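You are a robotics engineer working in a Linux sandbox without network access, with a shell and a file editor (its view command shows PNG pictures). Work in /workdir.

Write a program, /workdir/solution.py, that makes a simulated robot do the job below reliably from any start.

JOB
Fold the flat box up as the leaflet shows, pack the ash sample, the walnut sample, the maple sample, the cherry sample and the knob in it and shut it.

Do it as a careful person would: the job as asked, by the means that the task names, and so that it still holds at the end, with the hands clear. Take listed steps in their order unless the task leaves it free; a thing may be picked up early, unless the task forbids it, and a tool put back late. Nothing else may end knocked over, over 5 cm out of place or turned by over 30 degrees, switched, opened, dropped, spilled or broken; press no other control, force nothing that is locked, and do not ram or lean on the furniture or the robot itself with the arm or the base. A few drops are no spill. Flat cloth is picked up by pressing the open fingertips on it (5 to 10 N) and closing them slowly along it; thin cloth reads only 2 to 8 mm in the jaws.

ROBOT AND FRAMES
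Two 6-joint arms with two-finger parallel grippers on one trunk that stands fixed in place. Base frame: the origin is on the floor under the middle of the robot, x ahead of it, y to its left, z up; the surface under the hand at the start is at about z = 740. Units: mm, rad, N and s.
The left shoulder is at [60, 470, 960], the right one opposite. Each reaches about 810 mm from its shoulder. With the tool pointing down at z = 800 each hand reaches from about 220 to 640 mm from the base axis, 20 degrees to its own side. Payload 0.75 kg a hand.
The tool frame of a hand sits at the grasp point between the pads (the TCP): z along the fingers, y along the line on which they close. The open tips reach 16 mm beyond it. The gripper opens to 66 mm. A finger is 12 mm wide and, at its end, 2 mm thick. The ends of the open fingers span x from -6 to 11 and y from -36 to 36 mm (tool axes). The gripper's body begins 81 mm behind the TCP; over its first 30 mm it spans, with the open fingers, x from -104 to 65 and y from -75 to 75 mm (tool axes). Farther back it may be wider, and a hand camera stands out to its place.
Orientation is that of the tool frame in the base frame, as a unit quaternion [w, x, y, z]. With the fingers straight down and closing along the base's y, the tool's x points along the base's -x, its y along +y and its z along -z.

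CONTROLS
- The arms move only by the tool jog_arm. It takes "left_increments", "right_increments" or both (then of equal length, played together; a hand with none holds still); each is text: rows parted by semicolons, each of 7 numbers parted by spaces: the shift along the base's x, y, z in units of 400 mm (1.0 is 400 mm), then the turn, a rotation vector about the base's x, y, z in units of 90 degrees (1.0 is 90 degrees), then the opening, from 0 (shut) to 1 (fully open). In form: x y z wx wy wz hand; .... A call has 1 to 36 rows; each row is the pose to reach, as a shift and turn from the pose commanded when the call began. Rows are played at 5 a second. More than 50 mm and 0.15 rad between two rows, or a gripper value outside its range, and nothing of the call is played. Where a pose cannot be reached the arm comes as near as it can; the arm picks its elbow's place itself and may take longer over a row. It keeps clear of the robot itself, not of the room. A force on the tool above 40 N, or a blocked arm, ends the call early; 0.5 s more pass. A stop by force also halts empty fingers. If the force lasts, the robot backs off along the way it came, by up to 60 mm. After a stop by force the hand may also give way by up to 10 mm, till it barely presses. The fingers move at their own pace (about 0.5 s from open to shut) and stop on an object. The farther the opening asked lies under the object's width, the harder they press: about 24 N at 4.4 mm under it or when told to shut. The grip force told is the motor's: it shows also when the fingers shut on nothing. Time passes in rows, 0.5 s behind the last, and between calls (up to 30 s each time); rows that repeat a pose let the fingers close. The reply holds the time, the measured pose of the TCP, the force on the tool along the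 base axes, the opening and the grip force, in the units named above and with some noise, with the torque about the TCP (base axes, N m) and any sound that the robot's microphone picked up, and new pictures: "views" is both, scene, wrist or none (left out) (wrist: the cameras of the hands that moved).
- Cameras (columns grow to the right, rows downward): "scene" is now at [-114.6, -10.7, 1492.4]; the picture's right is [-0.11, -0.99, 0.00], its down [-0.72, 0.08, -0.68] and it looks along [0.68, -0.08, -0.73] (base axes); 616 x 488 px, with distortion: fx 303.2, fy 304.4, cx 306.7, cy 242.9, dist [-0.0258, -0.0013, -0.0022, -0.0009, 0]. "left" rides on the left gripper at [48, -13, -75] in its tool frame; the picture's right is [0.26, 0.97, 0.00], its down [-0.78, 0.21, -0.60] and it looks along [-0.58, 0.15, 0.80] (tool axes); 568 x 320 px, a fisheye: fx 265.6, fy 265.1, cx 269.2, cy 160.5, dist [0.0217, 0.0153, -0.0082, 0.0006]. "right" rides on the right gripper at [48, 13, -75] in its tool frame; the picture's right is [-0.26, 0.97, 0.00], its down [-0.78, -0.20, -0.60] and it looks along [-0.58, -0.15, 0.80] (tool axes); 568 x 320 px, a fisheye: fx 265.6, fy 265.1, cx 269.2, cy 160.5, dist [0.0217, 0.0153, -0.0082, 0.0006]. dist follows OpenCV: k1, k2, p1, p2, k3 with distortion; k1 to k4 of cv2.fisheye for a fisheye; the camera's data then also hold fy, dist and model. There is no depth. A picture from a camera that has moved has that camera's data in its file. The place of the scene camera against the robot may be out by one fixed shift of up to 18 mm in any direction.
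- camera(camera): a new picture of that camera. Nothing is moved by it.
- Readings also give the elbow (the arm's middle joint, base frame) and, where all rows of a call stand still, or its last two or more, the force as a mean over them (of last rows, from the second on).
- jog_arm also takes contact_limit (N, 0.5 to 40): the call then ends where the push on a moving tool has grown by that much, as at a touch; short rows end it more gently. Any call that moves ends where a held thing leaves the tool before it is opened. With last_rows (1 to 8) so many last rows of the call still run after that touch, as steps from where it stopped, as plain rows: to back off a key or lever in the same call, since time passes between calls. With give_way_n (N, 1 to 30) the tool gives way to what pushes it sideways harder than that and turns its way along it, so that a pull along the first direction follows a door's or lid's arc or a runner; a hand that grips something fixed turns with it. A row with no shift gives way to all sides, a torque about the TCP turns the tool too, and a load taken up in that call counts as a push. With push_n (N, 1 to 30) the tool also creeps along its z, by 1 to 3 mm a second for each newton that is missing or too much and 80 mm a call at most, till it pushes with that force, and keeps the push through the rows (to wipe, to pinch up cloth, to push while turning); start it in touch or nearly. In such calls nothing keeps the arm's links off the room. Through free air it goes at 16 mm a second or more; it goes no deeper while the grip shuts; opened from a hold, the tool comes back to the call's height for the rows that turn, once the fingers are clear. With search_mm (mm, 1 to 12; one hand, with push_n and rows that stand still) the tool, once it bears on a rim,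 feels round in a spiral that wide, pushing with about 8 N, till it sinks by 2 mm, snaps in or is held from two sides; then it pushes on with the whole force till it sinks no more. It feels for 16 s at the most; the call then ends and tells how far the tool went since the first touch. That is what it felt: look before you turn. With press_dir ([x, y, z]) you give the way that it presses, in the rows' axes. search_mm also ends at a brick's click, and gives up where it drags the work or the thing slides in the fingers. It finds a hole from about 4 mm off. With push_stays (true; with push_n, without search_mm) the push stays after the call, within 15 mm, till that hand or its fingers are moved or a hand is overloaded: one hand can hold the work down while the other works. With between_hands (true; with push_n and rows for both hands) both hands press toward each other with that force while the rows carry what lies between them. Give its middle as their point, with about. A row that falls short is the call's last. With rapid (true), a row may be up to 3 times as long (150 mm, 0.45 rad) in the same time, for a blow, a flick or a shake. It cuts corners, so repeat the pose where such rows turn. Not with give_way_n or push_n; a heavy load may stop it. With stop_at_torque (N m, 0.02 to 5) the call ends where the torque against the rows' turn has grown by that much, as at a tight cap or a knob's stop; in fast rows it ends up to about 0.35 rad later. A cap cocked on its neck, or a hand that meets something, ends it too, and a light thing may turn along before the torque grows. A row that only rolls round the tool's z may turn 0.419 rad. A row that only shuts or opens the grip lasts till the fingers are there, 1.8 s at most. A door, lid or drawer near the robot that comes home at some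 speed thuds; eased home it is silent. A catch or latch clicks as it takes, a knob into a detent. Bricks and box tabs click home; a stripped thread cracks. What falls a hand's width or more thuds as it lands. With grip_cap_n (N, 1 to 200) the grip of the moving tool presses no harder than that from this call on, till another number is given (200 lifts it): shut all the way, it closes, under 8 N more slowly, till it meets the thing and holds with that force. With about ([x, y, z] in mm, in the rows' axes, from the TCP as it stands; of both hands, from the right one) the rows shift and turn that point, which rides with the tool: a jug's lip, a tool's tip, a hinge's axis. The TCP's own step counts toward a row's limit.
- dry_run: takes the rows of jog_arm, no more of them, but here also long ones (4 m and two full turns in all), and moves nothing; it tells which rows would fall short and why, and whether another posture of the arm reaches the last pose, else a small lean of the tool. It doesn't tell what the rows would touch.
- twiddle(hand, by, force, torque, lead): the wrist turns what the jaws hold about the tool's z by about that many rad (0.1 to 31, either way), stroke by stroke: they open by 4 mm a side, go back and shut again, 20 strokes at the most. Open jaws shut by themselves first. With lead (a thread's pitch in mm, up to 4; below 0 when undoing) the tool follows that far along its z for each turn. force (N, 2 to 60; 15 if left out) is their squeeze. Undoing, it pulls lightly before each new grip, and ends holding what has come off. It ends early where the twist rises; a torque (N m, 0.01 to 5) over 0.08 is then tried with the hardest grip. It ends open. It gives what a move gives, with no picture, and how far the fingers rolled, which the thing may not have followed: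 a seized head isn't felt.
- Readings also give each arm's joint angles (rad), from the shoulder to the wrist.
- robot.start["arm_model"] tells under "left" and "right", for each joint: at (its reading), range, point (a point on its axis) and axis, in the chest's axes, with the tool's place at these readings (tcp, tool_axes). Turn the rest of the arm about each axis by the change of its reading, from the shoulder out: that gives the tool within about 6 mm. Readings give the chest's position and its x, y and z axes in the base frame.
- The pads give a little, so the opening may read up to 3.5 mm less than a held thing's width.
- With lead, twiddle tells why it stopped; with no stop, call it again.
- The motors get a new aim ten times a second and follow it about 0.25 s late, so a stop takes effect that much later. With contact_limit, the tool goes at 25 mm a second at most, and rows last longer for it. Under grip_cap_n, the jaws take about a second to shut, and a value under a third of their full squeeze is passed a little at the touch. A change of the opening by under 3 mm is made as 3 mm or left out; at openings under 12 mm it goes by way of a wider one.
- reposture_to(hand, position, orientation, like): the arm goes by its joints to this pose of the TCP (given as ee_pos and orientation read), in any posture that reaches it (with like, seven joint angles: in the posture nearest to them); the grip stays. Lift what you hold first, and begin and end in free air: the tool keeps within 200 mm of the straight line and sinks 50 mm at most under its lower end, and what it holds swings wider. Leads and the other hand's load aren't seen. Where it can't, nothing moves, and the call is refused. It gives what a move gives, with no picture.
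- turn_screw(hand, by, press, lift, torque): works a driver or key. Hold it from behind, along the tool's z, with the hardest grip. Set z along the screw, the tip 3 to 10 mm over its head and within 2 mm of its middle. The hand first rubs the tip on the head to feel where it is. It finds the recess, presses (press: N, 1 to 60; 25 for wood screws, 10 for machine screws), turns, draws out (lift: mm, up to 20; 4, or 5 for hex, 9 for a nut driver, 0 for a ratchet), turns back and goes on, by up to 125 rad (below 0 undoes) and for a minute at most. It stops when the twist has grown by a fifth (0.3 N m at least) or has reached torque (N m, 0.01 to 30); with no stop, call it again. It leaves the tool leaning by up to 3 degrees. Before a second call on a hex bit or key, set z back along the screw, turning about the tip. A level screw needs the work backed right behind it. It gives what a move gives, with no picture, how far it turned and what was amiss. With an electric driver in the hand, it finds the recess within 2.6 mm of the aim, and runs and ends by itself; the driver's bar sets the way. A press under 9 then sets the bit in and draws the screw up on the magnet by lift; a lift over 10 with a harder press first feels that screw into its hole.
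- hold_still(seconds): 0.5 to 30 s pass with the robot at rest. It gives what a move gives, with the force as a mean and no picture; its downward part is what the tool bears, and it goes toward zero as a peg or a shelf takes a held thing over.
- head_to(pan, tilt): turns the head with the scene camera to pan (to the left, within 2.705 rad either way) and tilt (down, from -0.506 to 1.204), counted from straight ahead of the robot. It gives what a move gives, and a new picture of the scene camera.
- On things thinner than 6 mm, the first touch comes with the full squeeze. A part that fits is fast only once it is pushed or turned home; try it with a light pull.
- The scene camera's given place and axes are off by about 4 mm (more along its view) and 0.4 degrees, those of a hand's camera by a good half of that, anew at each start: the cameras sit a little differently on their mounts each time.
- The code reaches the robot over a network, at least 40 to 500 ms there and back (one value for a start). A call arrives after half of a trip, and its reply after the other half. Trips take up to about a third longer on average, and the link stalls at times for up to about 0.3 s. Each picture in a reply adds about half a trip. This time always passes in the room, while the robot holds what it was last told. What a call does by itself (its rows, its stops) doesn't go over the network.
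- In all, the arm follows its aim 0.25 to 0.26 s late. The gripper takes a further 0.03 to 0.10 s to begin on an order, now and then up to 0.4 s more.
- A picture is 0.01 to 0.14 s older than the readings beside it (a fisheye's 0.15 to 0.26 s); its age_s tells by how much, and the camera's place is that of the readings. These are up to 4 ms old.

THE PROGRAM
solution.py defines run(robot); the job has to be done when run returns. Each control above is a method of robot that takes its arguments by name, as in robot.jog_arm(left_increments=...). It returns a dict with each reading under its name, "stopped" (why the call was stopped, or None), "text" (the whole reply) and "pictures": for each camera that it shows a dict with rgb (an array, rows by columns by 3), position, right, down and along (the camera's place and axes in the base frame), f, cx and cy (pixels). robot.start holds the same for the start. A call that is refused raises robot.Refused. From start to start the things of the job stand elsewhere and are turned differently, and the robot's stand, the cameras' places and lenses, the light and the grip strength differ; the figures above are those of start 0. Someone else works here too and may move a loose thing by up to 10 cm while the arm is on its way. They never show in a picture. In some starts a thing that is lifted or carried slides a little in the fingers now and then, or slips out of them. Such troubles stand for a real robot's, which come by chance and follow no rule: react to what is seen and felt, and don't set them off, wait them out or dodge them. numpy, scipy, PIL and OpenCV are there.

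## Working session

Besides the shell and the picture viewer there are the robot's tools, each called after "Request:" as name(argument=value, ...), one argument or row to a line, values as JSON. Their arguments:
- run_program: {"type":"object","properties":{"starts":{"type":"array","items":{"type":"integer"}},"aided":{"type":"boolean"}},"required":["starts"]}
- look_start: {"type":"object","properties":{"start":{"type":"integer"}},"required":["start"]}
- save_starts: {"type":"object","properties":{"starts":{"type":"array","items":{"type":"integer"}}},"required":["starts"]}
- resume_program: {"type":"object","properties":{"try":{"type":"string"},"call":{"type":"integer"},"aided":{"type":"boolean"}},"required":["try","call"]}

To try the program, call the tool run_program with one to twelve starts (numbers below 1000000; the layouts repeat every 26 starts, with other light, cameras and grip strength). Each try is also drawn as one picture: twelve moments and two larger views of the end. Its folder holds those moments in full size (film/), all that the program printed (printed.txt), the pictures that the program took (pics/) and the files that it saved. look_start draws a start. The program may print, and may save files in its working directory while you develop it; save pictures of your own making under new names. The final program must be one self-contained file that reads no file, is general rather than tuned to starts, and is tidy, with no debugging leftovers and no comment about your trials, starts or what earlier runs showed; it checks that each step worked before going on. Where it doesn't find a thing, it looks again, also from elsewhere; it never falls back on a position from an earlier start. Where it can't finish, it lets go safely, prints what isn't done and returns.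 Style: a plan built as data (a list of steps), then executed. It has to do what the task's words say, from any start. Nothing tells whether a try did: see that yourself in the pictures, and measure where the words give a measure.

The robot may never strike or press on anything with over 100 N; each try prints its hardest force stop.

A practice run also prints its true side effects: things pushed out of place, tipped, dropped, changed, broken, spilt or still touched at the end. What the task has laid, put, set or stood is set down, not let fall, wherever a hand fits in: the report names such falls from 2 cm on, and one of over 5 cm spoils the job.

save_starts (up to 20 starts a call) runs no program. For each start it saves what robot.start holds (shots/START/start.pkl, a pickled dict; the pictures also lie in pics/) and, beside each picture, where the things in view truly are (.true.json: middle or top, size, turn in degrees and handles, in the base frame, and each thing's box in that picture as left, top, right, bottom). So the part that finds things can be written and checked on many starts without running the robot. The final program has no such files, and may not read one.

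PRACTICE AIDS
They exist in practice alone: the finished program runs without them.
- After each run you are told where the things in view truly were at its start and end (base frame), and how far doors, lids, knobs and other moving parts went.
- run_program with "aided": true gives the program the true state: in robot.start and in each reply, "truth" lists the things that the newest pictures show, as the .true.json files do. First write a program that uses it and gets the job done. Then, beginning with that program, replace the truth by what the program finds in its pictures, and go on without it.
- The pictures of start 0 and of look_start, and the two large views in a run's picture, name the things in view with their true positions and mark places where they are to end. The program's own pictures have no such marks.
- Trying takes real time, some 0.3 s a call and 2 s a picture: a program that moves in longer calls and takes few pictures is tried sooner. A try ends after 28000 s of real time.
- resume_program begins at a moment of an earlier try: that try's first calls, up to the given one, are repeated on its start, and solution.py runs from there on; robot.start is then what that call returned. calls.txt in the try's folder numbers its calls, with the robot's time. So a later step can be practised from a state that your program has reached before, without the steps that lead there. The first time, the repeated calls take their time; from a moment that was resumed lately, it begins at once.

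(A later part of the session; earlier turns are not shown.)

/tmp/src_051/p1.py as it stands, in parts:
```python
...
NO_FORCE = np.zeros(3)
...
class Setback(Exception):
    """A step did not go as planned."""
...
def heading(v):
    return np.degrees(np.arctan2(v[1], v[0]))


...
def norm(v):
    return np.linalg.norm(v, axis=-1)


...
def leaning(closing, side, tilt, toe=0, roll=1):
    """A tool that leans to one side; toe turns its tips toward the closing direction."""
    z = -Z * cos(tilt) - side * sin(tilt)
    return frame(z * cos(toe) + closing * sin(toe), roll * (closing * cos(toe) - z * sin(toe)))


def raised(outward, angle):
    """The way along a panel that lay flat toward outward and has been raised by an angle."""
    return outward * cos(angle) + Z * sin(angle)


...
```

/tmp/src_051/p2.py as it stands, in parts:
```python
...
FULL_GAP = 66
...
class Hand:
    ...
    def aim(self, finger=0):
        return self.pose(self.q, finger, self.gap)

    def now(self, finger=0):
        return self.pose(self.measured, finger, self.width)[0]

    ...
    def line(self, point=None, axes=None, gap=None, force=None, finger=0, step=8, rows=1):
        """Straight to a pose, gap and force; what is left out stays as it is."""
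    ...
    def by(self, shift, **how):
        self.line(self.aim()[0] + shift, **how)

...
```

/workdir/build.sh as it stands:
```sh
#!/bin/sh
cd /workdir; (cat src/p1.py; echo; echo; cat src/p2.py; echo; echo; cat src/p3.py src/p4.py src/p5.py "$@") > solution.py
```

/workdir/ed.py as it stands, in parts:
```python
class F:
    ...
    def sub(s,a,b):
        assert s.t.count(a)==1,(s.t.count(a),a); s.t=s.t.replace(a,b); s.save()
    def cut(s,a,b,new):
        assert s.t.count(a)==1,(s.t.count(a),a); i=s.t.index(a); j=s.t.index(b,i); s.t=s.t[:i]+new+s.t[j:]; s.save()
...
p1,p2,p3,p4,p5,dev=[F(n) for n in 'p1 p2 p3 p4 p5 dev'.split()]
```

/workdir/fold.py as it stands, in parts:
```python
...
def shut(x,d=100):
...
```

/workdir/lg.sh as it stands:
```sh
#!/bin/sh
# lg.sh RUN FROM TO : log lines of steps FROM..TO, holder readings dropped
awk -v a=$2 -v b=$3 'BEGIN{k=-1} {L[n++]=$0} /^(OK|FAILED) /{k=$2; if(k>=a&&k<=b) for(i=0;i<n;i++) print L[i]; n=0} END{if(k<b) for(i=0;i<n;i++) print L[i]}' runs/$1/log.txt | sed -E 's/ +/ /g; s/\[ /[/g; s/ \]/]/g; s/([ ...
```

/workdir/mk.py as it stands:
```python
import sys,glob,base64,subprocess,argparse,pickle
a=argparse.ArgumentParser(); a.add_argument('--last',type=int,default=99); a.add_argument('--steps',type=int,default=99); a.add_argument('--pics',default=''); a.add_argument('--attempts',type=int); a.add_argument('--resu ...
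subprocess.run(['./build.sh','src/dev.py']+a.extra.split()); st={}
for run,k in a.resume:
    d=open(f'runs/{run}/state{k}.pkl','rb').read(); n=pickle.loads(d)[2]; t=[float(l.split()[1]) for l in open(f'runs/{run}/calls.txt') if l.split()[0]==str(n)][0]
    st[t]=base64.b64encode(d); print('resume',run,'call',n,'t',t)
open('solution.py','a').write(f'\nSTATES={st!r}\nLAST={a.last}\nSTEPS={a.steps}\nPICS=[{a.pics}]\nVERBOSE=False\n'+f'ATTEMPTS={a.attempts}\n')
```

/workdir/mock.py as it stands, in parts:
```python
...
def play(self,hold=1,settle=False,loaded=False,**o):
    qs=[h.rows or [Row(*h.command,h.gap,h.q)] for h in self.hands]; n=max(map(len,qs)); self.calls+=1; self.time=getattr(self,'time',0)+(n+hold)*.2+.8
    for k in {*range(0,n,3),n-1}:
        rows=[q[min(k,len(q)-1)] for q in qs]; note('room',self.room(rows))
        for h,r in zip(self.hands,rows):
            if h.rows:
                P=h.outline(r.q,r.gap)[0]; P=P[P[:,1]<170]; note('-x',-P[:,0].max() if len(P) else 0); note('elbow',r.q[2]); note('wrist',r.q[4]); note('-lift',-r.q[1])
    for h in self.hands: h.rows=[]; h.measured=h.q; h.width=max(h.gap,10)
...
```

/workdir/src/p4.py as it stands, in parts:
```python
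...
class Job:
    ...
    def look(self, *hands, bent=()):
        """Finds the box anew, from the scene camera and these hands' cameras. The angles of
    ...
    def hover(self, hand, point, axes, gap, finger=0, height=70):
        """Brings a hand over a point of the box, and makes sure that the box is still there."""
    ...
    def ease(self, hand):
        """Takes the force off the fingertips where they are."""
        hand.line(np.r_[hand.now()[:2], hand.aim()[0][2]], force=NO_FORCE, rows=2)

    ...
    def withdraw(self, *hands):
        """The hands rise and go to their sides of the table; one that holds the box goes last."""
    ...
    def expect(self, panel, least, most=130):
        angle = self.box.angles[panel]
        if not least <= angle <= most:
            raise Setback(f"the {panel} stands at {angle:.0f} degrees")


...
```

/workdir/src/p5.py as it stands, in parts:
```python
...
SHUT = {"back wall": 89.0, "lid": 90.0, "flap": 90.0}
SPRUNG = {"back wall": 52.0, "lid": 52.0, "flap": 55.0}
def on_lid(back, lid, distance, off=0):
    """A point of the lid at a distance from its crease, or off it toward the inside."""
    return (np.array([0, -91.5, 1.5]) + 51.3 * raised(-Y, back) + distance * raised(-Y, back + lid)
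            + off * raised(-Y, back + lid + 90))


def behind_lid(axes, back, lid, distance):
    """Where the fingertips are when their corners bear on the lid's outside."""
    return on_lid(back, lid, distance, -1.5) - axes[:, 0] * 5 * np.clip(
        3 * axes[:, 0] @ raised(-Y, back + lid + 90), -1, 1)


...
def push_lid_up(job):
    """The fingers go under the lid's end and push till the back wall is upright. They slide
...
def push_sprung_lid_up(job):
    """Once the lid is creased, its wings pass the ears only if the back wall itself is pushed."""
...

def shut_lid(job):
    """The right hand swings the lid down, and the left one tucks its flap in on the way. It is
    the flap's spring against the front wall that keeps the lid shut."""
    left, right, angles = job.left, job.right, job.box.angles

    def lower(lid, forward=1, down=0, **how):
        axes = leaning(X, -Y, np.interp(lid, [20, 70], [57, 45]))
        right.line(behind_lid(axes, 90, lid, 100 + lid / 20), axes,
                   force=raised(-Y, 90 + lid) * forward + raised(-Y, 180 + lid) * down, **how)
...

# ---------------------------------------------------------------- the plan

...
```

View /tmp/m.png

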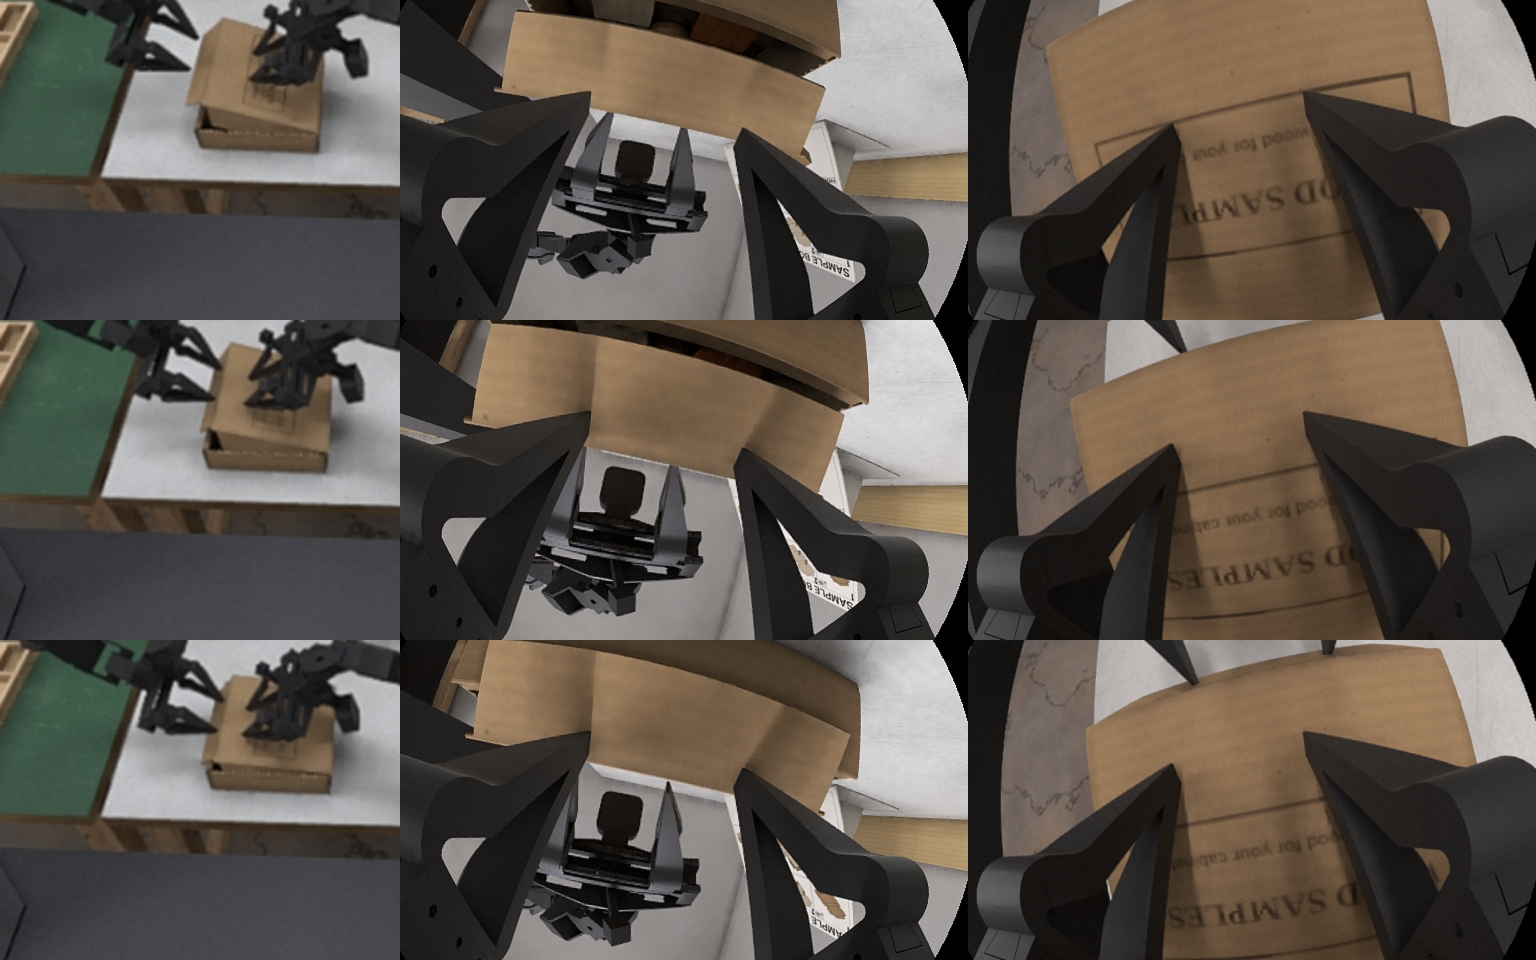

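```bash
cd /workdir && W=150 ./lg.sh 058_start2 22 22 | sed -n 7,16p; W=150 ./lg.sh 058_start2 12 16 | grep -E "bent|look|OK" | cut -c1-140; echo; W=150 ./lg.sh 058_start6 22 22 | sed -n 49,54p;  for s in 12 18 4 1; do W=150 ./lg.sh 058_start$s 12 14 | grep -E "bent|OK" | cut -c1-110; done
```

```text
 662 l[-3 86.8 55.1] d[-3 4.8 -3.9] g60 
 666 r[-9 -376.2 123.5] d[-9 -1.5 -6.6] g50 
 look671 r [425 128.3 0.1] err[0.8 2.6 -0.1] fit[254 29]/[0 0] nfe 95/90
 672 r[-3.9 -335.8 76.5] d[-3.9 -1 -3.6] g50 
 676 r[9.2 -63.2 198.1] d[9.2 -0.5 -7.8] g50 lid=25 
 680 r[8 -58.3 134.6] d[8 -1.7 -10] g50 bw=90 
 684 r[5.8 -36.1 130.5] d[5.8 -4.7 -4.5] g50 lid=38 
 688 r[0.6 -10.6 118.4] d[0.6 -1 -1] g50 lid=54 
 692 l[-2.1 122.2 115.3] d[-2.1 -2.8 0.3] g60 
 696 r[-2 4.2 104.5] d[-2 1 -0.1] g50 lid=64 [415.4 127.2 -0.5]
 look407 [410 39.6 0.7] err[-0.9 -0 0] fit[270]/[1] nfe 95/90
 look410 l [409.2 39 0.8] err[-1.4 -0.2 0.1] fit[250 29]/[1 0] nfe 95/90
 look415 [423.2 121.8 -0.7] err[-0.5 0.8 0] fit[266]/[0] nfe 95/90
 look418 l [422.9 121.3 -0.6] err[-0.7 0.3 0.1] fit[216 38]/[0 2] nfe 95/90
 look422 [423.5 121.2 -0.7] err[-0.1 0.2 -0.1] fit[206]/[0] nfe 95/90 fw 0/0
 look425 r [424 121.2 -0.6] err[0.4 0.2 0.1] fit[196 67]/[0 5] nfe 95/90
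 bent447 171 torque 212 F[-0.8 0 -5] fw=170
 look451 lr [423.2 121.1 -0.6] err[-0.4 0.1 0.1] fit[202 20 57]/[1 0 6] nfe 95/90 fw 91/90
OK 12 fold the far wing call 451 t 897.1 cpu 3 fw=90
 look454 [422.5 123.6 -1] err[-0 0.6 -0.1] fit[266]/[0] nfe 95/90
 look457 l [422.3 123.5 -1] err[-0.2 0.5 -0.1] fit[233 34]/[0 4] nfe 95/90
 look461 [422.5 123.8 -1] err[0.1 0.6 -0.1] fit[214]/[0] nw 0/0 nfe 95/90
 look464 r [422 123.4 -1] err[-0.5 -0.1 -0.1] fit[174 50]/[0 2] nfe 95/90
 bent488 172 torque 51 F[0.2 0 -1.3] nw=171
 look492 lr [421 123.5 -0.9] err[-0.6 -0.3 -0] fit[201 12 65]/[0 0 2] nw 91/90 nfe 95/90
OK 13 fold the near wing call 492 t 974.0 cpu 3 nw=90
 look495 [421.3 125.1 -0.9] err[0.1 0.3 0.1] fit[280]/[0] nfe 95/90
 look498 l [421.2 124.6 -0.9] err[-0 -0.2 0] fit[242 32]/[1 4] nfe 95/90
 look502 [421.5 124.9 -0.9] err[0.3 0.1 0.1] fit[221]/[0] flap 0/0 nfe 95/90
 look505 r [421.7 123.9 -1] err[0.5 -1.1 -0] fit[206 37]/[0 3] nfe 95/90
 bent526 120 torque 85 F[0 1.7 -1] flap=116
 look530 lr [420.8 124.7 -0.8] err[0.2 -0.8 0.1] fit[212 24 33]/[0 0 2] flap 59/59 nfe 95/90
OK 14 fold the flap call 530 t 1040.5 cpu 3 flap=59
 look533 [420.7 127 -0.9] err[0.3 0.9 -0.1] fit[279]/[0] nfe 95/90
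 look536 l [419.6 127.6 -0.9] err[-0.8 1.5 -0] fit[255 125]/[0 3] nfe 95/90
 look542 r [421.8 126.4 -0.9] err[1.3 0.6 -0] fit[220 69]/[0 4] nfe 95/90
 look548 r [423.3 128 0.1] err[0.9 1.9 0] fit[225 27]/[1 2] bw 15/12 nfe 95/90
OK 15 lift the lid call 548 t 1085.5 cpu 2 bw=12 lid=10
 look551 r [423.2 128 -0] err[0.8 1.8 -0.1] fit[230 9]/[1 0] nfe 95/90
 look555 [423.2 127.8 -0.1] err[0.6 1.6 -0.1] fit[220]/[0] bw 31/12 lid 7/29 nfe 95/90
OK 16 raise the back wall call 555 t 1108.8 cpu 1 lid=29

 804 r[1.6 -150.7 39] d[1.6 -0.7 1] g50 
 808 r[-7.6 -1.8 110.9] d[-7.6 3.9 -1] g50 bw=84 lid=65 [417.1 117 -0.7]
 812 l[-0.9 124.9 117.9] d[-0.9 -0.1 2.9] g60 nbe=90 fbe=91 
 816 r[0.1 2.4 105.6] d[0.1 -0.8 1] g50 lid=69 
 820 r[0.7 7.8 95.4] d[0.7 -0.3 0.6] g50 lid=74 
 824 l[-1 97.1 116.3] d[-1 -0.4 -1.2] g60 r[0.5 8.3 94.3] d[0.5 0.2 -0.5] g50 
 bent520 174 torque 253 F[-1 0 -6.5] fw=172
OK 12 fold the far wing call 524 t 997.9 cpu 4 fw=92
 bent568 174 torque 162 F[0.7 0 -4.4] nw=172
OK 13 fold the near wing call 572 t 1084.1 cpu 3 nw=90
 bent605 119 torque 106 F[0 2 -1.1] flap=117
OK 14 fold the flap call 609 t 1144.2 cpu 3 flap=60
 bent488 173 torque 144 F[-0.6 0 -3.8] fw=170
OK 12 fold the far wing call 492 t 940.4 cpu 3 fw=89
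 bent529 172 torque 156 F[0.6 0 -3.9] nw=169
OK 13 fold the near wing call 533 t 1012.5 cpu 3 nw=88
 bent566 122 torque 68 F[0 1.6 -0.9] flap=118
OK 14 fold the flap call 570 t 1075.1 cpu 3 flap=60
 bent445 171 torque 263 F[-1 0 -6.1] fw=170
OK 12 fold the far wing call 449 t 943.0 cpu 4 fw=91
 bent487 171 torque 154 F[0.9 0 -5.9] nw=171
OK 13 fold the near wing call 491 t 1024.6 cpu 3 nw=96
 bent525 121 torque 61 F[0 1.5 -0.8] flap=118
OK 14 fold the flap call 529 t 1094.2 cpu 3 flap=60
 bent439 172 torque 161 F[-0.6 0 -3.9] fw=170
OK 12 fold the far wing call 443 t 988.0 cpu 3 fw=91
 bent480 173 torque 117 F[0.5 0 -3] nw=171
OK 13 fold the near wing call 484 t 1074.3 cpu 3 nw=92
 bent518 119 torque 26 F[0 2 -1.2] flap=115
OK 14 fold the flap call 522 t 1150.7 cpu 3 flap=64
```

```bash
cd /workdir && cp -r src /tmp/src_058
cat ed.py; python3 - <<'EOF'
from ed import *
p5.cut('def shut_lid(job):','# ---------------------------------------------------------------- the plan','''def swing_lid_over(job):
    """The right hand pushes the lid over the box till its wings are between the sides."""
    hand = job.right

    def lower(angles):
        for lid in angles:
            axes = leaning(X, -Y, np.interp(lid, [20, 60], [57, 50]))
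            hand.line(behind_lid(axes, 90, lid, 100), axes, force=raised(-Y, 90 + lid), step=10)
        job.play(settle=True)

    if job.box.angles["lid"] < 40:
        push_lid_up(job)
        for stage in np.reshape(range(10, 53, 3), (3, -1)):
            lower(stage)
    else:
        push_sprung_lid_up(job)
    job.box.angles.update({"back wall": 87.0, "lid": 65.0})
    job.ease(job.left)
    job.hold = None
    job.left.line(np.array([0, 135, 70.0]))
    job.left.by(Z * 100, step=20)
    job.play(settle=True)
    lower((56, 58, 60, 62))


def tuck_flap(job):
    """The left hand pinches the corner between lid and flap, and lowers the flap into the box,
    which the right hand backs. The flap's spring against the front wall then keeps the lid shut."""
    left, right = job.left, job.right

    def on_top(lid):
        return on_lid(88, lid, 137, -1.5)

    def astride(lid, flap):
        way = 88 + lid + flap
        chord = (on_lid(88, lid, 173.2) + np.interp(flap, [55, 110], [34, 26]) * raised(-Y, way)
                 - 1.5 * raised(-Y, way + 90) - on_top(lid))
        return on_top(lid), leaning(Y, X, 0, heading(chord[1:])), min(norm(chord), FULL_GAP)

    def play_down(**how):
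        job.play(2, **how)
        if left.now(-1)[2] > left.aim(-1)[0][2] + 9:
            raise Setback("the flap does not go in")

    job.hover(left, *astride(71, 42), -1, 45)
    left.line(*astride(71, 42), force=-1.5 * Z, finger=-1, step=5)
    job.play(settle=True)
    for point in ((0, -45, 125), (0, -120, 70), (0, -110, 40)):
        right.line(np.array(point, float), force=NO_FORCE, step=15)
    job.play(settle=True)
    right.line(behind_lid(right.aim()[1], 88, 0, -12), force=Y, step=4)
    job.play()
    right.line(force=2.5 * Y, rows=8)
    for flap in range(50, 121, 5):
        left.line(*astride(71, flap), finger=-1)
    job.play(3)
    left.line(*astride(83, 120), finger=-1, step=3)
    right.line(force=NO_FORCE, rows=8)
    play_down()
    left.line(on_top(83), leaning(Y, X, 0, 8), FULL_GAP, finger=-1)
    right.by(-Y * 30)
    job.play()
    for _ in range(2):
        left.line(on_top(92.5), force=-3 * Z, finger=-1, step=3)
        play_down(settle=True)
    left.by(Z * 16, force=NO_FORCE, step=2)
    job.play()


def shut_lid(job):
    try:
        swing_lid_over(job)
        tuck_flap(job)
        job.withdraw()
        job.box.angles.update(SHUT)
        job.look(bent=["lid"])
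        job.expect("lid", 84)
    except Setback:
        if job.box.angles["back wall"] > 70:
            job.box.angles.update(SPRUNG)
        raise


''')
EOF
./build.sh && python3 mock.py fold 0 0 0 | tail -2 | cut -c1-170; sed -n '/^def shut_lid/,/^FOR_NEAR/p' src/p5.py | tail -8; python3 mk.py --attempts 1 --pics 22 --resume 058_start18 21 --resume 058_start12 21 --resume 058_start2 21 --resume 058_start6 21
```

```text
class F:
    def __init__(s,n): s.p=f'/workdir/src/{n}.py'; s.t=open(s.p).read()
    def sub(s,a,b):
        assert s.t.count(a)==1,(s.t.count(a),a); s.t=s.t.replace(a,b); s.save()
    def cut(s,a,b,new):
        assert s.t.count(a)==1,(s.t.count(a),a); i=s.t.index(a); j=s.t.index(b,i); s.t=s.t[:i]+new+s.t[j:]; s.save()
    def save(s): open(s.p,'w').write(s.t)
p1,p2,p3,p4,p5,dev=[F(n) for n in 'p1 p2 p3 p4 p5 dev'.split()]
pack the knob          987 swing-box=48.65(wall top) swing-z=82.0 swing-thing=60.0(1) room=298.95 -x=-572.06 elbow=1.28 wrist=1.0 -lift=-0.8
shut the lid           1062 swing-box=-1.31(flap) swing-z=94.1 swing-thing=74.75(0) room=19.33 -x=-525.53 elbow=1.04 wrist=0.6 -lift=-0.92
            job.box.angles.update(SPRUNG)
        raise


# ---------------------------------------------------------------- the plan

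# Where the box has to be for both arms to reach its parts, and how it gets there.
FOR_NEAR_SIDE = Station((435, -55, 0), drag)
resume 058_start18 call 683 t 1305.9
resume 058_start12 call 721 t 1369.5
resume 058_start2 call 642 t 1277.9
resume 058_start6 call 635 t 1158.0
```

```bash
cd /workdir && python3 - <<'EOF'
from ed import *
p5.sub("""        job.withdraw()
        job.box.angles.update(SHUT)
""","""        job.box.angles.update(SHUT)
        job.withdraw()
""")
EOF
./build.sh && python3 mock.py fold 0 0 0 | tail -1 | cut -c1-170;  python3 mk.py --attempts 1 --pics 22 --resume 058_start18 21 --resume 058_start12 21 --resume 058_start2 21 --resume 058_start6 21 >/dev/null
```

```text
shut the lid           1062 swing-box=9.34(flap) swing-z=94.1 swing-thing=74.75(0) room=19.33 -x=-525.53 elbow=1.04 wrist=0.6 -lift=-0.92
```

Request:
resume_program(
  try="058_start18",
  call=683,
  aided=true,
)

```text
start 18: the program ran to its end; ended at 1402 s after 108 calls; force stops 0; side effects: none; picture: runs/059_start18/film.png
truly, at the start (base frame, mm): flat box middle [454.0, -186.0, 741.0], turned 146.0 degrees; ash sample middle [361.0, 77.0, 749.0], turned -79.0 degrees; flat box inside top [453.0, -188.0, 743.0], turned 146.0 degrees; walnut sample middle [504.0, 67.0, 749.0], turned -102.0 degrees; maple sample middle [622.0, 73.0, 749.0], turned -79.0 degrees; cherry sample middle [453.0, 178.0, 749.0], turned -112.0 degrees; knob middle [599.0, 180.0, 754.0], turned -113.0 degrees; flat box right side middle [357.0, -120.0, 741.0], turned to 0.0 degrees (shut 90.0, open 0.0); flat box right back ear middle [291.0, -217.0, 741.0], turned to 0.0 degrees (shut 90.0, open 0.0); flat box back wall middle [388.0, -283.0, 741.0], turned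 to -0.0 degrees (shut 90.0, open 0.0); flat box right front ear middle [423.0, -23.0, 741.0], turned to -0.0 degrees (shut 90.0, open 0.0); flat box front wall middle [519.0, -89.0, 741.0], turned to -0.0 degrees (shut 90.0, open 0.0); flat box left side middle [550.0, -252.0, 741.0], turned to 0.0 degrees (shut 90.0, open 0.0); flat box wall top middle [536.0, -65.0, 741.0], turned to -0.0 degrees (shut 90.0, open 0.0); flat box right lid wing middle [234.0, -318.0, 741.0], turned to 0.0 degrees (shut 90.0, open 0.0); flat box left back ear middle [485.0, -349.0, 741.0], turned to 0.0 degrees (shut 90.0, open 0.0)
truly, at the end (base frame, mm): flat box middle [423.0, 125.0, 741.0], turned 180.0 degrees; flat box inside top [423.0, 123.0, 743.0], turned 180.0 degrees; flat box wall top middle [424.0, 213.0, 793.0], turned to 87.9 degrees (shut 90.0, open 0.0); flat box front wall middle [424.0, 216.0, 767.0], turned to 89.4 degrees (shut 90.0, open 0.0); flat box inner wall middle [424.0, 209.0, 768.0], turned to 91.3 degrees (shut 90.0, open 0.0); flat box lid flap middle [424.0, 205.0, 766.0], turned to 85.9 degrees (shut 90.0, open 0.0); flat box right side middle [332.0, 125.0, 767.0], turned to 89.5 degrees (shut 90.0, open 0.0); flat box right lid wing middle [336.0, 121.0, 770.0], turned to 88.1 degrees (shut 90.0, open 0.0); flat box lid middle [423.0, 118.0, 790.0], turned to 93.9 degrees (shut 90.0, open 0.0); flat box left side middle [515.0, 124.0, 767.0], turned to 89.5 degrees (shut 90.0, open 0.0); flat box right back ear middle [360.0, 37.0, 767.0], turned to 89.8 degrees (shut 90.0, open 0.0); flat box back wall middle [423.0, 32.0, 767.0], turned to 87.8 degrees (shut 90.0, open 0.0)
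truly, parts that move: flat box right side turns from 90 (shut) to 0 (open) degrees: 0 at the start, 0 to 158.1 on the way, 89.5 at the end; flat box right back ear turns from 90 (shut) to 0 (open) degrees: 0 at the start, -68.8 to 172 on the way, 89.8 at the end; flat box back wall turns from 90 (shut) to 0 (open) degrees: -0 at the start, -0.1 to 90.5 on the way, 87.8 at the end; flat box right front ear turns from 90 (shut) to 0 (open) degrees: -0 at the start, -68.9 to 170.7 on the way, 89.6 at the end; flat box front wall turns from 90 (shut) to 0 (open) degrees: -0 at the start, -0 to 90.6 on the way, 89.4 at the end; flat box left side turns from 90 (shut) to 0 (open) degrees: 0 at the start, 0 to 160.5 on the way, 89.5 at the end; flat box wall top turns from 90 (shut) to 0 (open) degrees: -0 at the start, -0 to 97.5 on the way, 87.9 at the end; flat box right lid wing turns from 90 (shut) to 0 (open) degrees: 0 at the start, 0 to 169 on the way, 88.1 at the end
```

```bash
cd /workdir; W=150 ./lg.sh 059_start18 22 22 | tail -18
```

```text
 729 r[-0.7 -10.9 118.8] d[-0.7 0.6 0.5] g50 lid=53 
 733 l[0.8 134.6 172.8] d[0.8 -0.4 2.8] g60 
 737 r[-1.5 0.2 104.9] d[-1.5 0.9 -0] g50 lid=62 
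 741 l[-1.2 66.2 147.3] d[-1.2 -0.9 -1.3] g66 
 look746 l [423 124.9 -0.9] err[0.5 2.6 -0.3] fit[154 52]/[1 0] nfe 95/90
 747 l[-0.8 66.4 103.4] d[-0.8 -0.6 -0.3] g66 lid=68 
 751 r[-1.9 -108.7 38.9] d[-1.9 1.3 -1.1] g50 
 755 r[-0.2 -97.9 36.8] d[-0.2 -0.4 -0] g50 
 759 l[2.8 59.3 93.3] d[2.8 9.3 -2.8] g34 r[-3.2 -95 36.6] d[-3.2 2.6 -0.3] g50 flap=113 lid=71 
 763 l[3.1 63 63.1] d[3.1 7.2 -2.3] g34 r[-1 -97.5 34.9] d[-1 0.1 -2] g50 flap=109 lid=85 bw=87 [424.2 128.4 -1.1]
 767 l[0.1 75.3 78.9] d[0.1 0.8 -1.4] g66 r[-0.8 -128.2 33.2] d[-0.8 -0.6 -3.7] g50 flap=91 [423.4 124.6 -0.3]
 771 l[0 76.8 55.8] d[0 0.4 -1.9] g66 flap=86 lid=94 
 775 l[0 76.8 55.8] d[0 0.4 -1.9] g66 
 779 l[0.2 77.2 75] d[0.2 0.8 1.3] g66 
 783 l[-100.5 206.5 165] d[-0 0.9 4.5] g66 
 787 r[-86.3 -457.2 161.4] d[0.1 0.7 3.5] g66 
 look791 [425.1 126.6 -0.4] err[0.9 2.8 -0.1] fit[212]/[0] lid 91/94 nfe 95/90
OK 22 shut the lid call 791 t 1400.9 cpu 4 wt=88 iw=91 fs=90 ns=90 fw=89 fbe=91 nbe=90 ffe=90 nfe=90 flap=86 nw=88 lid=94 fw=89 bw=88
```

View /workdir/runs/059_start18/film.png

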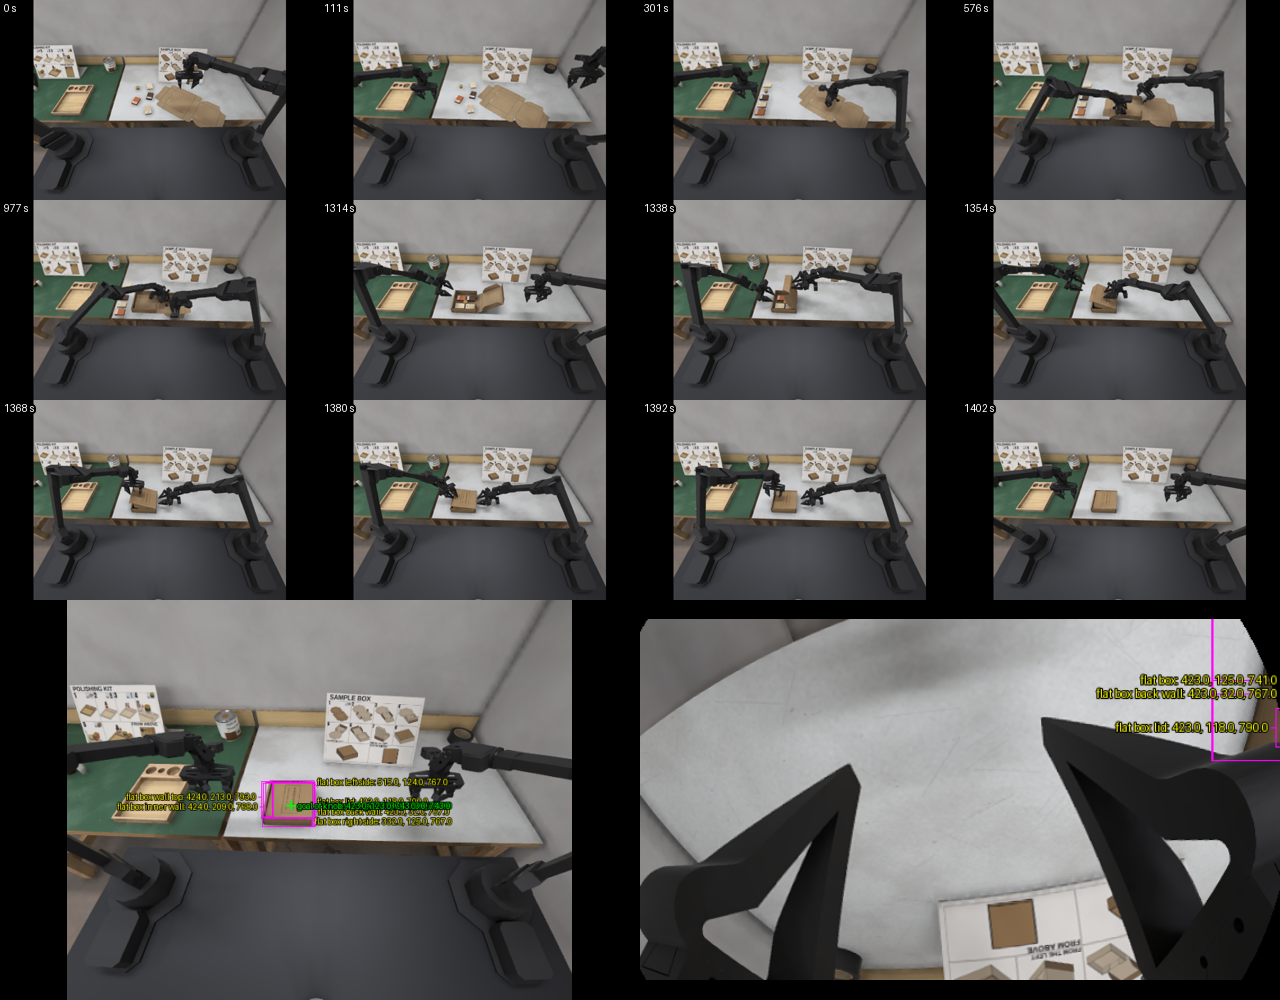

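```bash
cd /workdir; W=150 ./lg.sh 058_start18 10 11 | grep -v "look" | cut -c1-120 | head -42; W=150 ./lg.sh 058_start12 9 9 | cut -c1-120 | head -10
```

```text
 387 l[2.7 166.2 127.6] d[2.7 4.1 0.2] g66 
 390 l[0.8 161.9 77.8] d[0.8 -0.1 0.5] g66 
 391 l[-1.9 89.5 41.5] d[-1.9 -1.1 -3.2] g66 fw=90 wt=82 iw=28 
 STOP 392 stopped in row 14 (left hand): the held thing left the tool; the commanded pose is now the measured one
 393 l[0.7 82.5 11.4] d[0.7 2.9 -2.1] g24 fw=89 wt=97 ffe=90 iw=62 
 394 l[1.6 84.3 12] d[1.6 0.3 0] g20 r[1.3 -35.4 5.7] d[-0.1 -1.5 -1.5] g0 wt=85 iw=80 
 395 l[2.9 89.3 12.9] d[2.9 3.3 0.9] g9 r[1.7 -37.5 5.2] d[0.3 -3.5 -2] g0 wt=71 iw=109 [411.6 39.8 -0.1]
 396 l[4.1 69 20.6] d[4.1 -3 6.6] g60 r[1.9 -37.8 5.4] d[0.4 -3.8 -1.8] g0 
 397 l[2 68.5 88] d[2 -3.5 4] g60 
OK 10 roll the inner wall over the ears call 397 t 774.6 cpu 2 fw=90 wt=70 ffe=90 iw=108
 398 l[2.7 85 81.6] d[2.7 -4 7.6] g35 
 401 l[0.2 89.3 24.6] d[0.2 0.3 0.6] g35 
 402 l[-0.3 89.7 15.6] d[-0.3 0.7 -0.4] g35 
 403 l[-1 90 13.7] d[-1 1 -2.3] g9 
 404 l[-0.9 89.9 13.5] d[0.1 -0.1 -0.1] g9 fw=90 
 405 l[-0.8 89.9 13.4] d[0 -0 -0.1] g9 
 406 l[-0.8 89.9 13.2] d[0 -0 -0.2] g9 wt=72 iw=108 
 407 l[-0.7 89.6 12.9] d[0.1 -0.3 -0.3] g9 wt=75 iw=106 
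 408 l[-0.7 89.5 12.4] d[0 -0.1 -0.5] g9 wt=77 iw=103 
 409 l[1.2 89.2 11.5] d[1.9 -0.4 -0.9] g35 iw=100 
 410 l[-0.1 88.5 79.9] d[0.6 -1 -2.6] g35 
lock the tabs: the tabs have not both clicked
 411 l[1.1 82.9 176.9] d[0.9 -2.9 -2.8] g49 
 412 r[4.8 -63.3 105.1] d[4.9 4.6 10.5] g14 [415.4 39.8 0.4]
 413 l[-85.6 290.7 166.9] d[2.8 -2.7 6.3] g66 
 414 r[-75.3 -365.1 174.2] d[6.2 5.1 16.3] g66 
 417 l[-87.8 294.3 160.4] d[0.6 0.9 -0.1] g66 
 418 r[-80.2 -371.6 158.6] d[1.4 -1.4 0.7] g66 
 420 r[-2 -33.8 70] d[-2 1.2 -3] g0 
 423 r[-2.5 -31.5 21.1] d[-2.5 3.5 1.9] g0 
 424 r[-1.2 -35.3 9.6] d[-1.2 -0.3 -1.6] g0 
 425 r[-0.2 -35.9 5.5] d[-0.2 -0.9 -1.7] g0 
 426 l[-2.8 85.8 72.7] d[-2.8 -3.2 -1.3] g35 
 429 l[-1.8 86.5 24.2] d[-1.8 -2.5 0.2] g35 
 430 l[-1.2 88.9 15.8] d[-1.2 -0.1 -0.2] g35 
 431 l[-1.1 90.3 12.8] d[-1.1 1.3 -3.2] g9 wt=79 
 432 l[-1 90.2 12.6] d[0.1 -0 -0.2] g9 
 433 l[-1 90.1 12.5] d[0 -0.1 -0.1] g9 
 434 l[-1 90.1 12.4] d[-0 -0 -0.1] g9 
 >> 435 heard: click, click
 435 l[-0.9 90 12.3] d[0 -0.1 -0.1] g9 
 436 l[-0.6 91.8 10.7] d[0.3 1.8 -1.6] g36 
 look363 [411.6 36.3 -0.5] err[-0.6 0.1 0] fit[206]/[4] fw 41/45 wt 19/7 iw 12/20
 364 l[-4.3 128.9 123] d[-4.3 -3.3 2] g66 
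 look366 l [412.2 36.1 -0.4] err[0.2 -0.1 0.2] fit[232 44]/[1 5] wt 19/7 iw 12/20
 367 l[-2.8 127.6 58.2] d[-2.8 -4.6 -0.8] g66 
 368 l[-2.5 130.6 50.7] d[-2.5 -1.6 -0.3] g66 
 369 l[1.4 54.5 68.6] d[1.4 4.1 -0.1] g66 r[2.9 -32.9 7.2] d[1.6 0 0.1] g0 nfe=98 fw=91 wt=14 iw=26 ffe=98 
 370 l[1.9 49.8 57.6] d[1.9 -0.3 9.2] g51 r[3.3 -33 7] d[2 -0.1 -0.2] g0 nfe=106 wt=72 iw=32 ffe=107 
 371 l[5 121.9 121.2] d[5 5.8 -0.7] g50 r[3 -33.1 7.2] d[1.7 -0.2 -0] g0 fw=52 wt=38 iw=20 ffe=91 
crease the top of the front wall: the wall top stands at 32 degrees
 372 l[9.6 130.2 222.1] d[4.7 5.8 0.9] g64 nfe=90 
```

```bash
cd /workdir && cat src/p3.py
```

```text
# ---------------------------------------------------------------- seeing

SCENE_DOUBT = np.repeat([10, 0.007], 3)     # shift and turn of the scene camera


class View:
    """A picture with the place of its camera, balanced by the table's colour in all pictures
    that this camera has taken."""

    def __init__(self, picture, hand, errors, whites):
        self.lens, self.hand = picture, hand
        self.errors = hand.errors if hand else errors
        self.told = (np.array(picture["position"], float),
                     np.column_stack([picture[axis] for axis in ("right", "down", "along")]))
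        if hand:
            self.q = hand.measured
            tcp, axes = forward(hand.name, self.q)
            self.told = (self.told[0] - tcp) @ axes, axes.T @ self.told[1]
        self.slack = np.zeros(6)
        self.slack_doubt = np.repeat([0.8, 0.003] if hand else [1.2, 0.0005], 3)
        self.place()
        rgb = cv2.GaussianBlur(picture["rgb"].astype(np.float32), (0, 0), 0.7)
        whites.append(self.white(rgb))
        self.rgb = rgb / np.median(whites, axis=0).astype(np.float32)

    def place(self):
        """Works out the camera's pose from the known errors, and this picture's own slack."""
        errors, (eye, axes) = self.errors, self.told
        eye, axes = eye + errors[-6:-3], spin(errors[-3:]) @ axes
        if self.hand:
            tcp, tool = true_pose(self.hand.name, self.q, errors)
            eye, axes = tcp + tool @ eye, tool @ axes
        self.eye, self.axes = eye - axes @ self.slack[:3], axes @ spin(-self.slack[3:])

    def on_table(self, rays):
        """Which rays end on the free part of the table."""
        x, y, _ = (self.eye + rays * ((TABLE - self.eye[2]) / np.minimum(rays[:, 2:], -1e-3))).T
        return (np.abs(x - 465) < 175) & (np.abs(y + 150) < 500)

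    def white(self, rgb):
        pixels = np.mgrid[0:rgb.shape[1]:4, 0:rgb.shape[0]:4].reshape(2, -1).T
        pixels = pixels[self.on_table(self.rays(pixels))]
        colours = np.vstack([rgb[pixels[:, 1], pixels[:, 0]], [1, 1, 1]])
        level = np.percentile(colours[:, 2], 97)
        white = colours[colours[:, 2] >= 0.76 * level]
        unclipped = white[white.max(1) < 250]
        white = unclipped if len(unclipped) > 30 else white
        return np.median(white / white[:, 2:], axis=0) * level

    def pixels(self, points):
        """Where points in the camera's own axes show."""
        (x, y, z), k = np.moveaxis(points, -1, 0), self.lens["dist"]
        if self.lens["model"] == "fisheye":
            radius = np.hypot(x, y) + 1e-9
            angle = np.minimum(np.arctan2(radius, z), 1.6)
            scale = angle * np.polyval([*k[3::-1], 1], angle ** 2) / radius
            a, b = x * scale, y * scale
        else:
            x, y = x / np.maximum(z, 1), y / np.maximum(z, 1)
            r2 = x * x + y * y
            scale = 1 + r2 * (k[0] + r2 * k[1])
            a = x * scale + 2 * k[2] * x * y + k[3] * (r2 + 2 * x * x)
            b = y * scale + 2 * k[3] * x * y + k[2] * (r2 + 2 * y * y)
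        return np.stack([a * self.lens["f"] + self.lens["cx"],
                         b * self.lens["fy"] + self.lens["cy"]], axis=-1)

    def project(self, points):
        return self.pixels((points - self.eye) @ self.axes)

    def rays(self, pixels):
        lens = self.lens
        if len(pixels) == 0:
            return np.zeros((0, 3))
        matrix = np.array([[lens["f"], 0, lens["cx"]], [0, lens["fy"], lens["cy"]], [0, 0, 1]])
        undistort = cv2.fisheye.undistortPoints if lens["model"] == "fisheye" else cv2.undistortPoints
        flat = undistort(np.array(pixels, float).reshape(-1, 1, 2), matrix, np.array(lens["dist"]))
        return np.c_[flat[:, 0], np.ones(len(flat))] @ self.axes.T

    def inside(self, pixels, margin=0):
        return ((pixels >= margin) & (pixels < np.array(self.rgb.shape[1::-1]) - 1 - margin)).all(-1)

    def evidence(self, body):
        """A map that is 1 where the body's material shows, -1 on the table, and 0 on the arms."""
        return np.subtract(*classify(self.rgb, body.warmth), dtype=np.float32)

    def sample(self, image, points):
        pixels = self.project(points)
        inside = self.inside(pixels)
        index = np.rint(pixels * inside[..., None]).astype(int)
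        return image[index[..., 1], index[..., 0]] * inside


def classify(rgb, warmth):
    """Which balanced colours are card or wood, and which are the table."""
    red, blue = rgb[..., 0], rgb[..., 2]
    warm = (red - blue) / (red + blue + 0.02)
    return (warm > warmth) & (red > 0.17), (np.abs(warm) < 0.7 * warmth) & (blue > 0.42)


def edges(view, body, reach):
    """Looks for the body's silhouette up to reach pixels from where it should be.

    Returns the rim points that were found, their pixels, the silhouette's normals there, and
    the number of points at which the picture plainly disagrees."""
    points, along = body.rims()
    pixels = view.project(points)
    normals = unit((view.project(points + along) - pixels)[:, ::-1] * [1, -1])
    index = np.nonzero(view.inside(pixels, 4))[0]

    def covered(offset):
        return body.hit(view.eye, view.rays(pixels[index] + normals[index] * offset))

    ahead, behind = covered(0.2), covered(-0.2)
    normals[index[ahead]] *= -1
    index = index[ahead != behind]
    index = index[~covered(4) & covered(-3)]
    pixels, normals = pixels[index], normals[index]
    if len(index) == 0:
        return index, pixels, normals, 0
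    offsets = np.arange(-reach - 3, reach + 3.1, 0.5)
    lines = (pixels[:, None] + normals[:, None] * offsets[:, None]).astype(np.float32)
    colours = cv2.remap(view.rgb, lines[..., 0], lines[..., 1], cv2.INTER_LINEAR)
    material, table = classify(colours, body.warmth)
    tint = colours[..., 0] - colours[..., 2]
    drop = tint[:, 4:-8] - tint[:, 8:-4]
    before, here, after = drop[:, :-2], drop[:, 1:-1], drop[:, 2:]
    valid = (here >= before) & (here > after) & material[:, 2:-12] & table[:, 13:-1]
    best = np.argmax(here * valid / (1 + (offsets[7:-7] / reach) ** 2), axis=1)
    row = np.arange(len(index))
    found = valid[row, best] & (here[row, best] > 0.02)
    bulge = np.minimum(before - 2 * here + after, -1e-9)[row, best]
    shift = offsets[7:-7][best] + 0.25 * (before - after)[row, best] / bulge
    beyond = view.on_table(view.rays(lines[:, -1]))
    wrong = ~found & (table[:, :6].all(1) | material[:, -6:].all(1) & beyond)
    return index[found], (pixels + normals * shift[:, None])[found], normals[found], wrong.sum()


def adjust(views, body, unknowns, reaches):
    """Fits the body's silhouette to the pictures.

    An unknown is an array or dict, a key into it, and how far its value may be off. Returns how
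    many points of each picture agree with the result, and how many disagree."""
    start = np.array([store[key] for store, key, _ in unknowns], float)
    doubt = np.concatenate([[u[2] for u in unknowns]] + [view.slack_doubt for view in views])
    count = len(unknowns)

    def in_cameras(found):
        points = body.rims()[0]
        for view in views:
            view.place()
        return np.vstack([(points[f[0]] - view.eye) @ view.axes for view, f in zip(views, found)])

    for reach in reaches:
        found = [edges(view, body, reach if view.hand else min(reach, 2 + reach / 4)) for view in views]
        points = in_cameras(found)
        parts = np.split(np.arange(len(points)), np.cumsum([len(f[0]) for f in found])[:-1])
        miss, slopes = np.zeros(len(points)), np.zeros((len(points), 3))
        matrix = np.zeros((len(points), len(doubt)))
        for k, (view, part, (_, pixels, normals, _)) in enumerate(zip(views, parts, found)):
            across = [((view.pixels(points[part] + step) - pixels) * normals).sum(1)
                      for step in (0, X, Y, Z)]
            miss[part], slopes[part] = across[0], np.transpose(across[1:] - across[0])
            matrix[part, count + 6 * k:count + 6 * k + 6] = np.c_[
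                slopes[part], np.cross(points[part], slopes[part])] * view.slack_doubt
        for k, (store, key, spread) in enumerate(unknowns):
            store[key] += spread / 100
            matrix[:, k] = ((in_cameras(found) - points) * slopes).sum(1) * 100
            store[key] -= spread / 100
        now = np.concatenate([[store[key] for store, key, _ in unknowns] - start]
                             + [view.slack for view in views]) / doubt
        step = np.zeros(len(doubt))
        for scale in np.geomspace(reach / 2, max(0.5, reach / 8), 6):
            weighted = matrix.T / (1 + ((miss + matrix @ step) / scale) ** 2) / (scale + 0.5) ** 2
            step = -np.linalg.solve(weighted @ matrix + np.eye(len(step)), weighted @ miss + now)
        miss, step = miss + matrix @ step, step * doubt
        for (store, key, _), change in zip(unknowns, step):
            store[key] += change
        for view, change in zip(views, step[count:].reshape(-1, 6)):
            view.slack += change
            view.place()
    agree = np.array([(np.abs(miss[part]) < 1.2).sum() for part in parts])
    return agree, np.array([len(part) + f[3] for part, f in zip(parts, found)]) - agree


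def pose_unknowns(body, shift=15, yaw=6):
    return [(body.pose, 0, shift), (body.pose, 1, shift), (body.pose, 2, yaw)]


def search(views, body, spans, step, yaws, hide=()):
    """Moves the body to the pose on a grid that fits the pictures best; returns its score.

    Small things must also have table around them, and what is in hide does not count."""
    points = body.local(body.surface())
    points = points[::len(points) // 200 + 1]
    weights = np.full(len(points), 1 / len(points))
    if isinstance(body, Thing):
        points = np.vstack([points, body.ring])
        weights = np.r_[weights, np.full(len(body.ring), -1 / len(body.ring))] / 2
    grid = np.array(np.meshgrid(*[np.arange(lo, hi + 1, step) for lo, hi in spans], body.floor))
    grid = grid.reshape(3, -1).T
    scores = np.zeros((len(yaws), len(grid)))
    for view in views:
        image = view.evidence(body)
        for other in hide:
            pixels = np.argwhere(image > 0)
            image[tuple(pixels[other.hit(view.eye, view.rays(pixels[:, ::-1]))].T)] = -1
        for score, yaw in zip(scores, yaws):
            score += view.sample(image, grid[:, None] + points @ about(Z, yaw).T) @ weights
    k, n = np.unravel_index(scores.argmax(), scores.shape)
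    body.pose[:] = *grid[n, :2], yaws[k]
    return scores[k, n] / len(views)


def around(body, shift):
    return [(value - shift, value + shift) for value in body.pose[:2]]


def align(view, box):
    """Turns and shifts an uncalibrated hand camera till the blank shows where it should.
    Returns whether it then does."""
    points = box.surface()[::3]
    image = cv2.GaussianBlur(view.evidence(box), (0, 0), 2)
    rim = box.rims()[0][::4]
    ring = rim + unit(rim - box.at(0, -80, 1.5)) * 20
    ring = ring[~np.any([box.hit(point + Z * 50, -Z[None]) for point in ring], axis=1)]
    tcp = true_pose(view.hand.name, view.q, view.errors)[0]
    best = np.zeros(3)
    for size in (0.035, 0.012):
        twists = best + size * (np.indices((7, 7, 7)).reshape(3, -1).T - 3)
        turns = Rotation.from_rotvec(-twists).as_matrix().transpose(0, 2, 1)
        on, off = [view.sample(image, tcp + (p - tcp) @ turns).mean(1) for p in (points, ring)]
        best = twists[(on - off / 2 - norm(twists) / 5).argmax()]
    view.slack[3:] = -best @ view.axes
    view.slack[:3] = -np.cross(best, view.eye - tcp) @ view.axes
    view.place()
    usual, view.slack_doubt = view.slack_doubt, np.repeat([10, 0.05], 3)
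    agree, disagree = adjust([view], box, [], (24, 12, 6, 3))
    view.slack_doubt = usual
    return agree[0] > 50 + 2 * disagree[0]


def hinge_angle(views, box, panel, angles):
    """Of the angles that explain the pictures best, the one nearest to the expected angle."""
    expected = box.angles[panel]
    carried = [panel]
    for name, (parent, *_) in PANELS.items():
        if parent in carried:
            carried.append(name)
    scores = np.zeros(len(angles))
    for view in views:
        image = view.evidence(box)
        image[::2] *= view.hand is None
        stride = 3 if view.hand else 1
        pixels = np.argwhere(image[::stride, ::stride]) * stride
        rays = view.rays(pixels[:, ::-1])
        reach = box.at(0, -80) - view.eye
        near = norm(np.cross(unit(rays), reach)) < 320
        rays, values = rays[near], image[tuple(pixels[near].T)]
        free = ~box.hit(view.eye, rays, set(PANELS) - set(carried))
        for k, box.angles[panel] in enumerate(angles):
            scores[k] += values[free] @ box.hit(view.eye, rays[free], carried)
    good = np.array(angles)[scores >= scores.max() - 0.2 * np.ptp(scores) - 8]
    box.angles[panel] = float(np.clip(expected, good.min(), good.max()))
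    return box.angles[panel]
```

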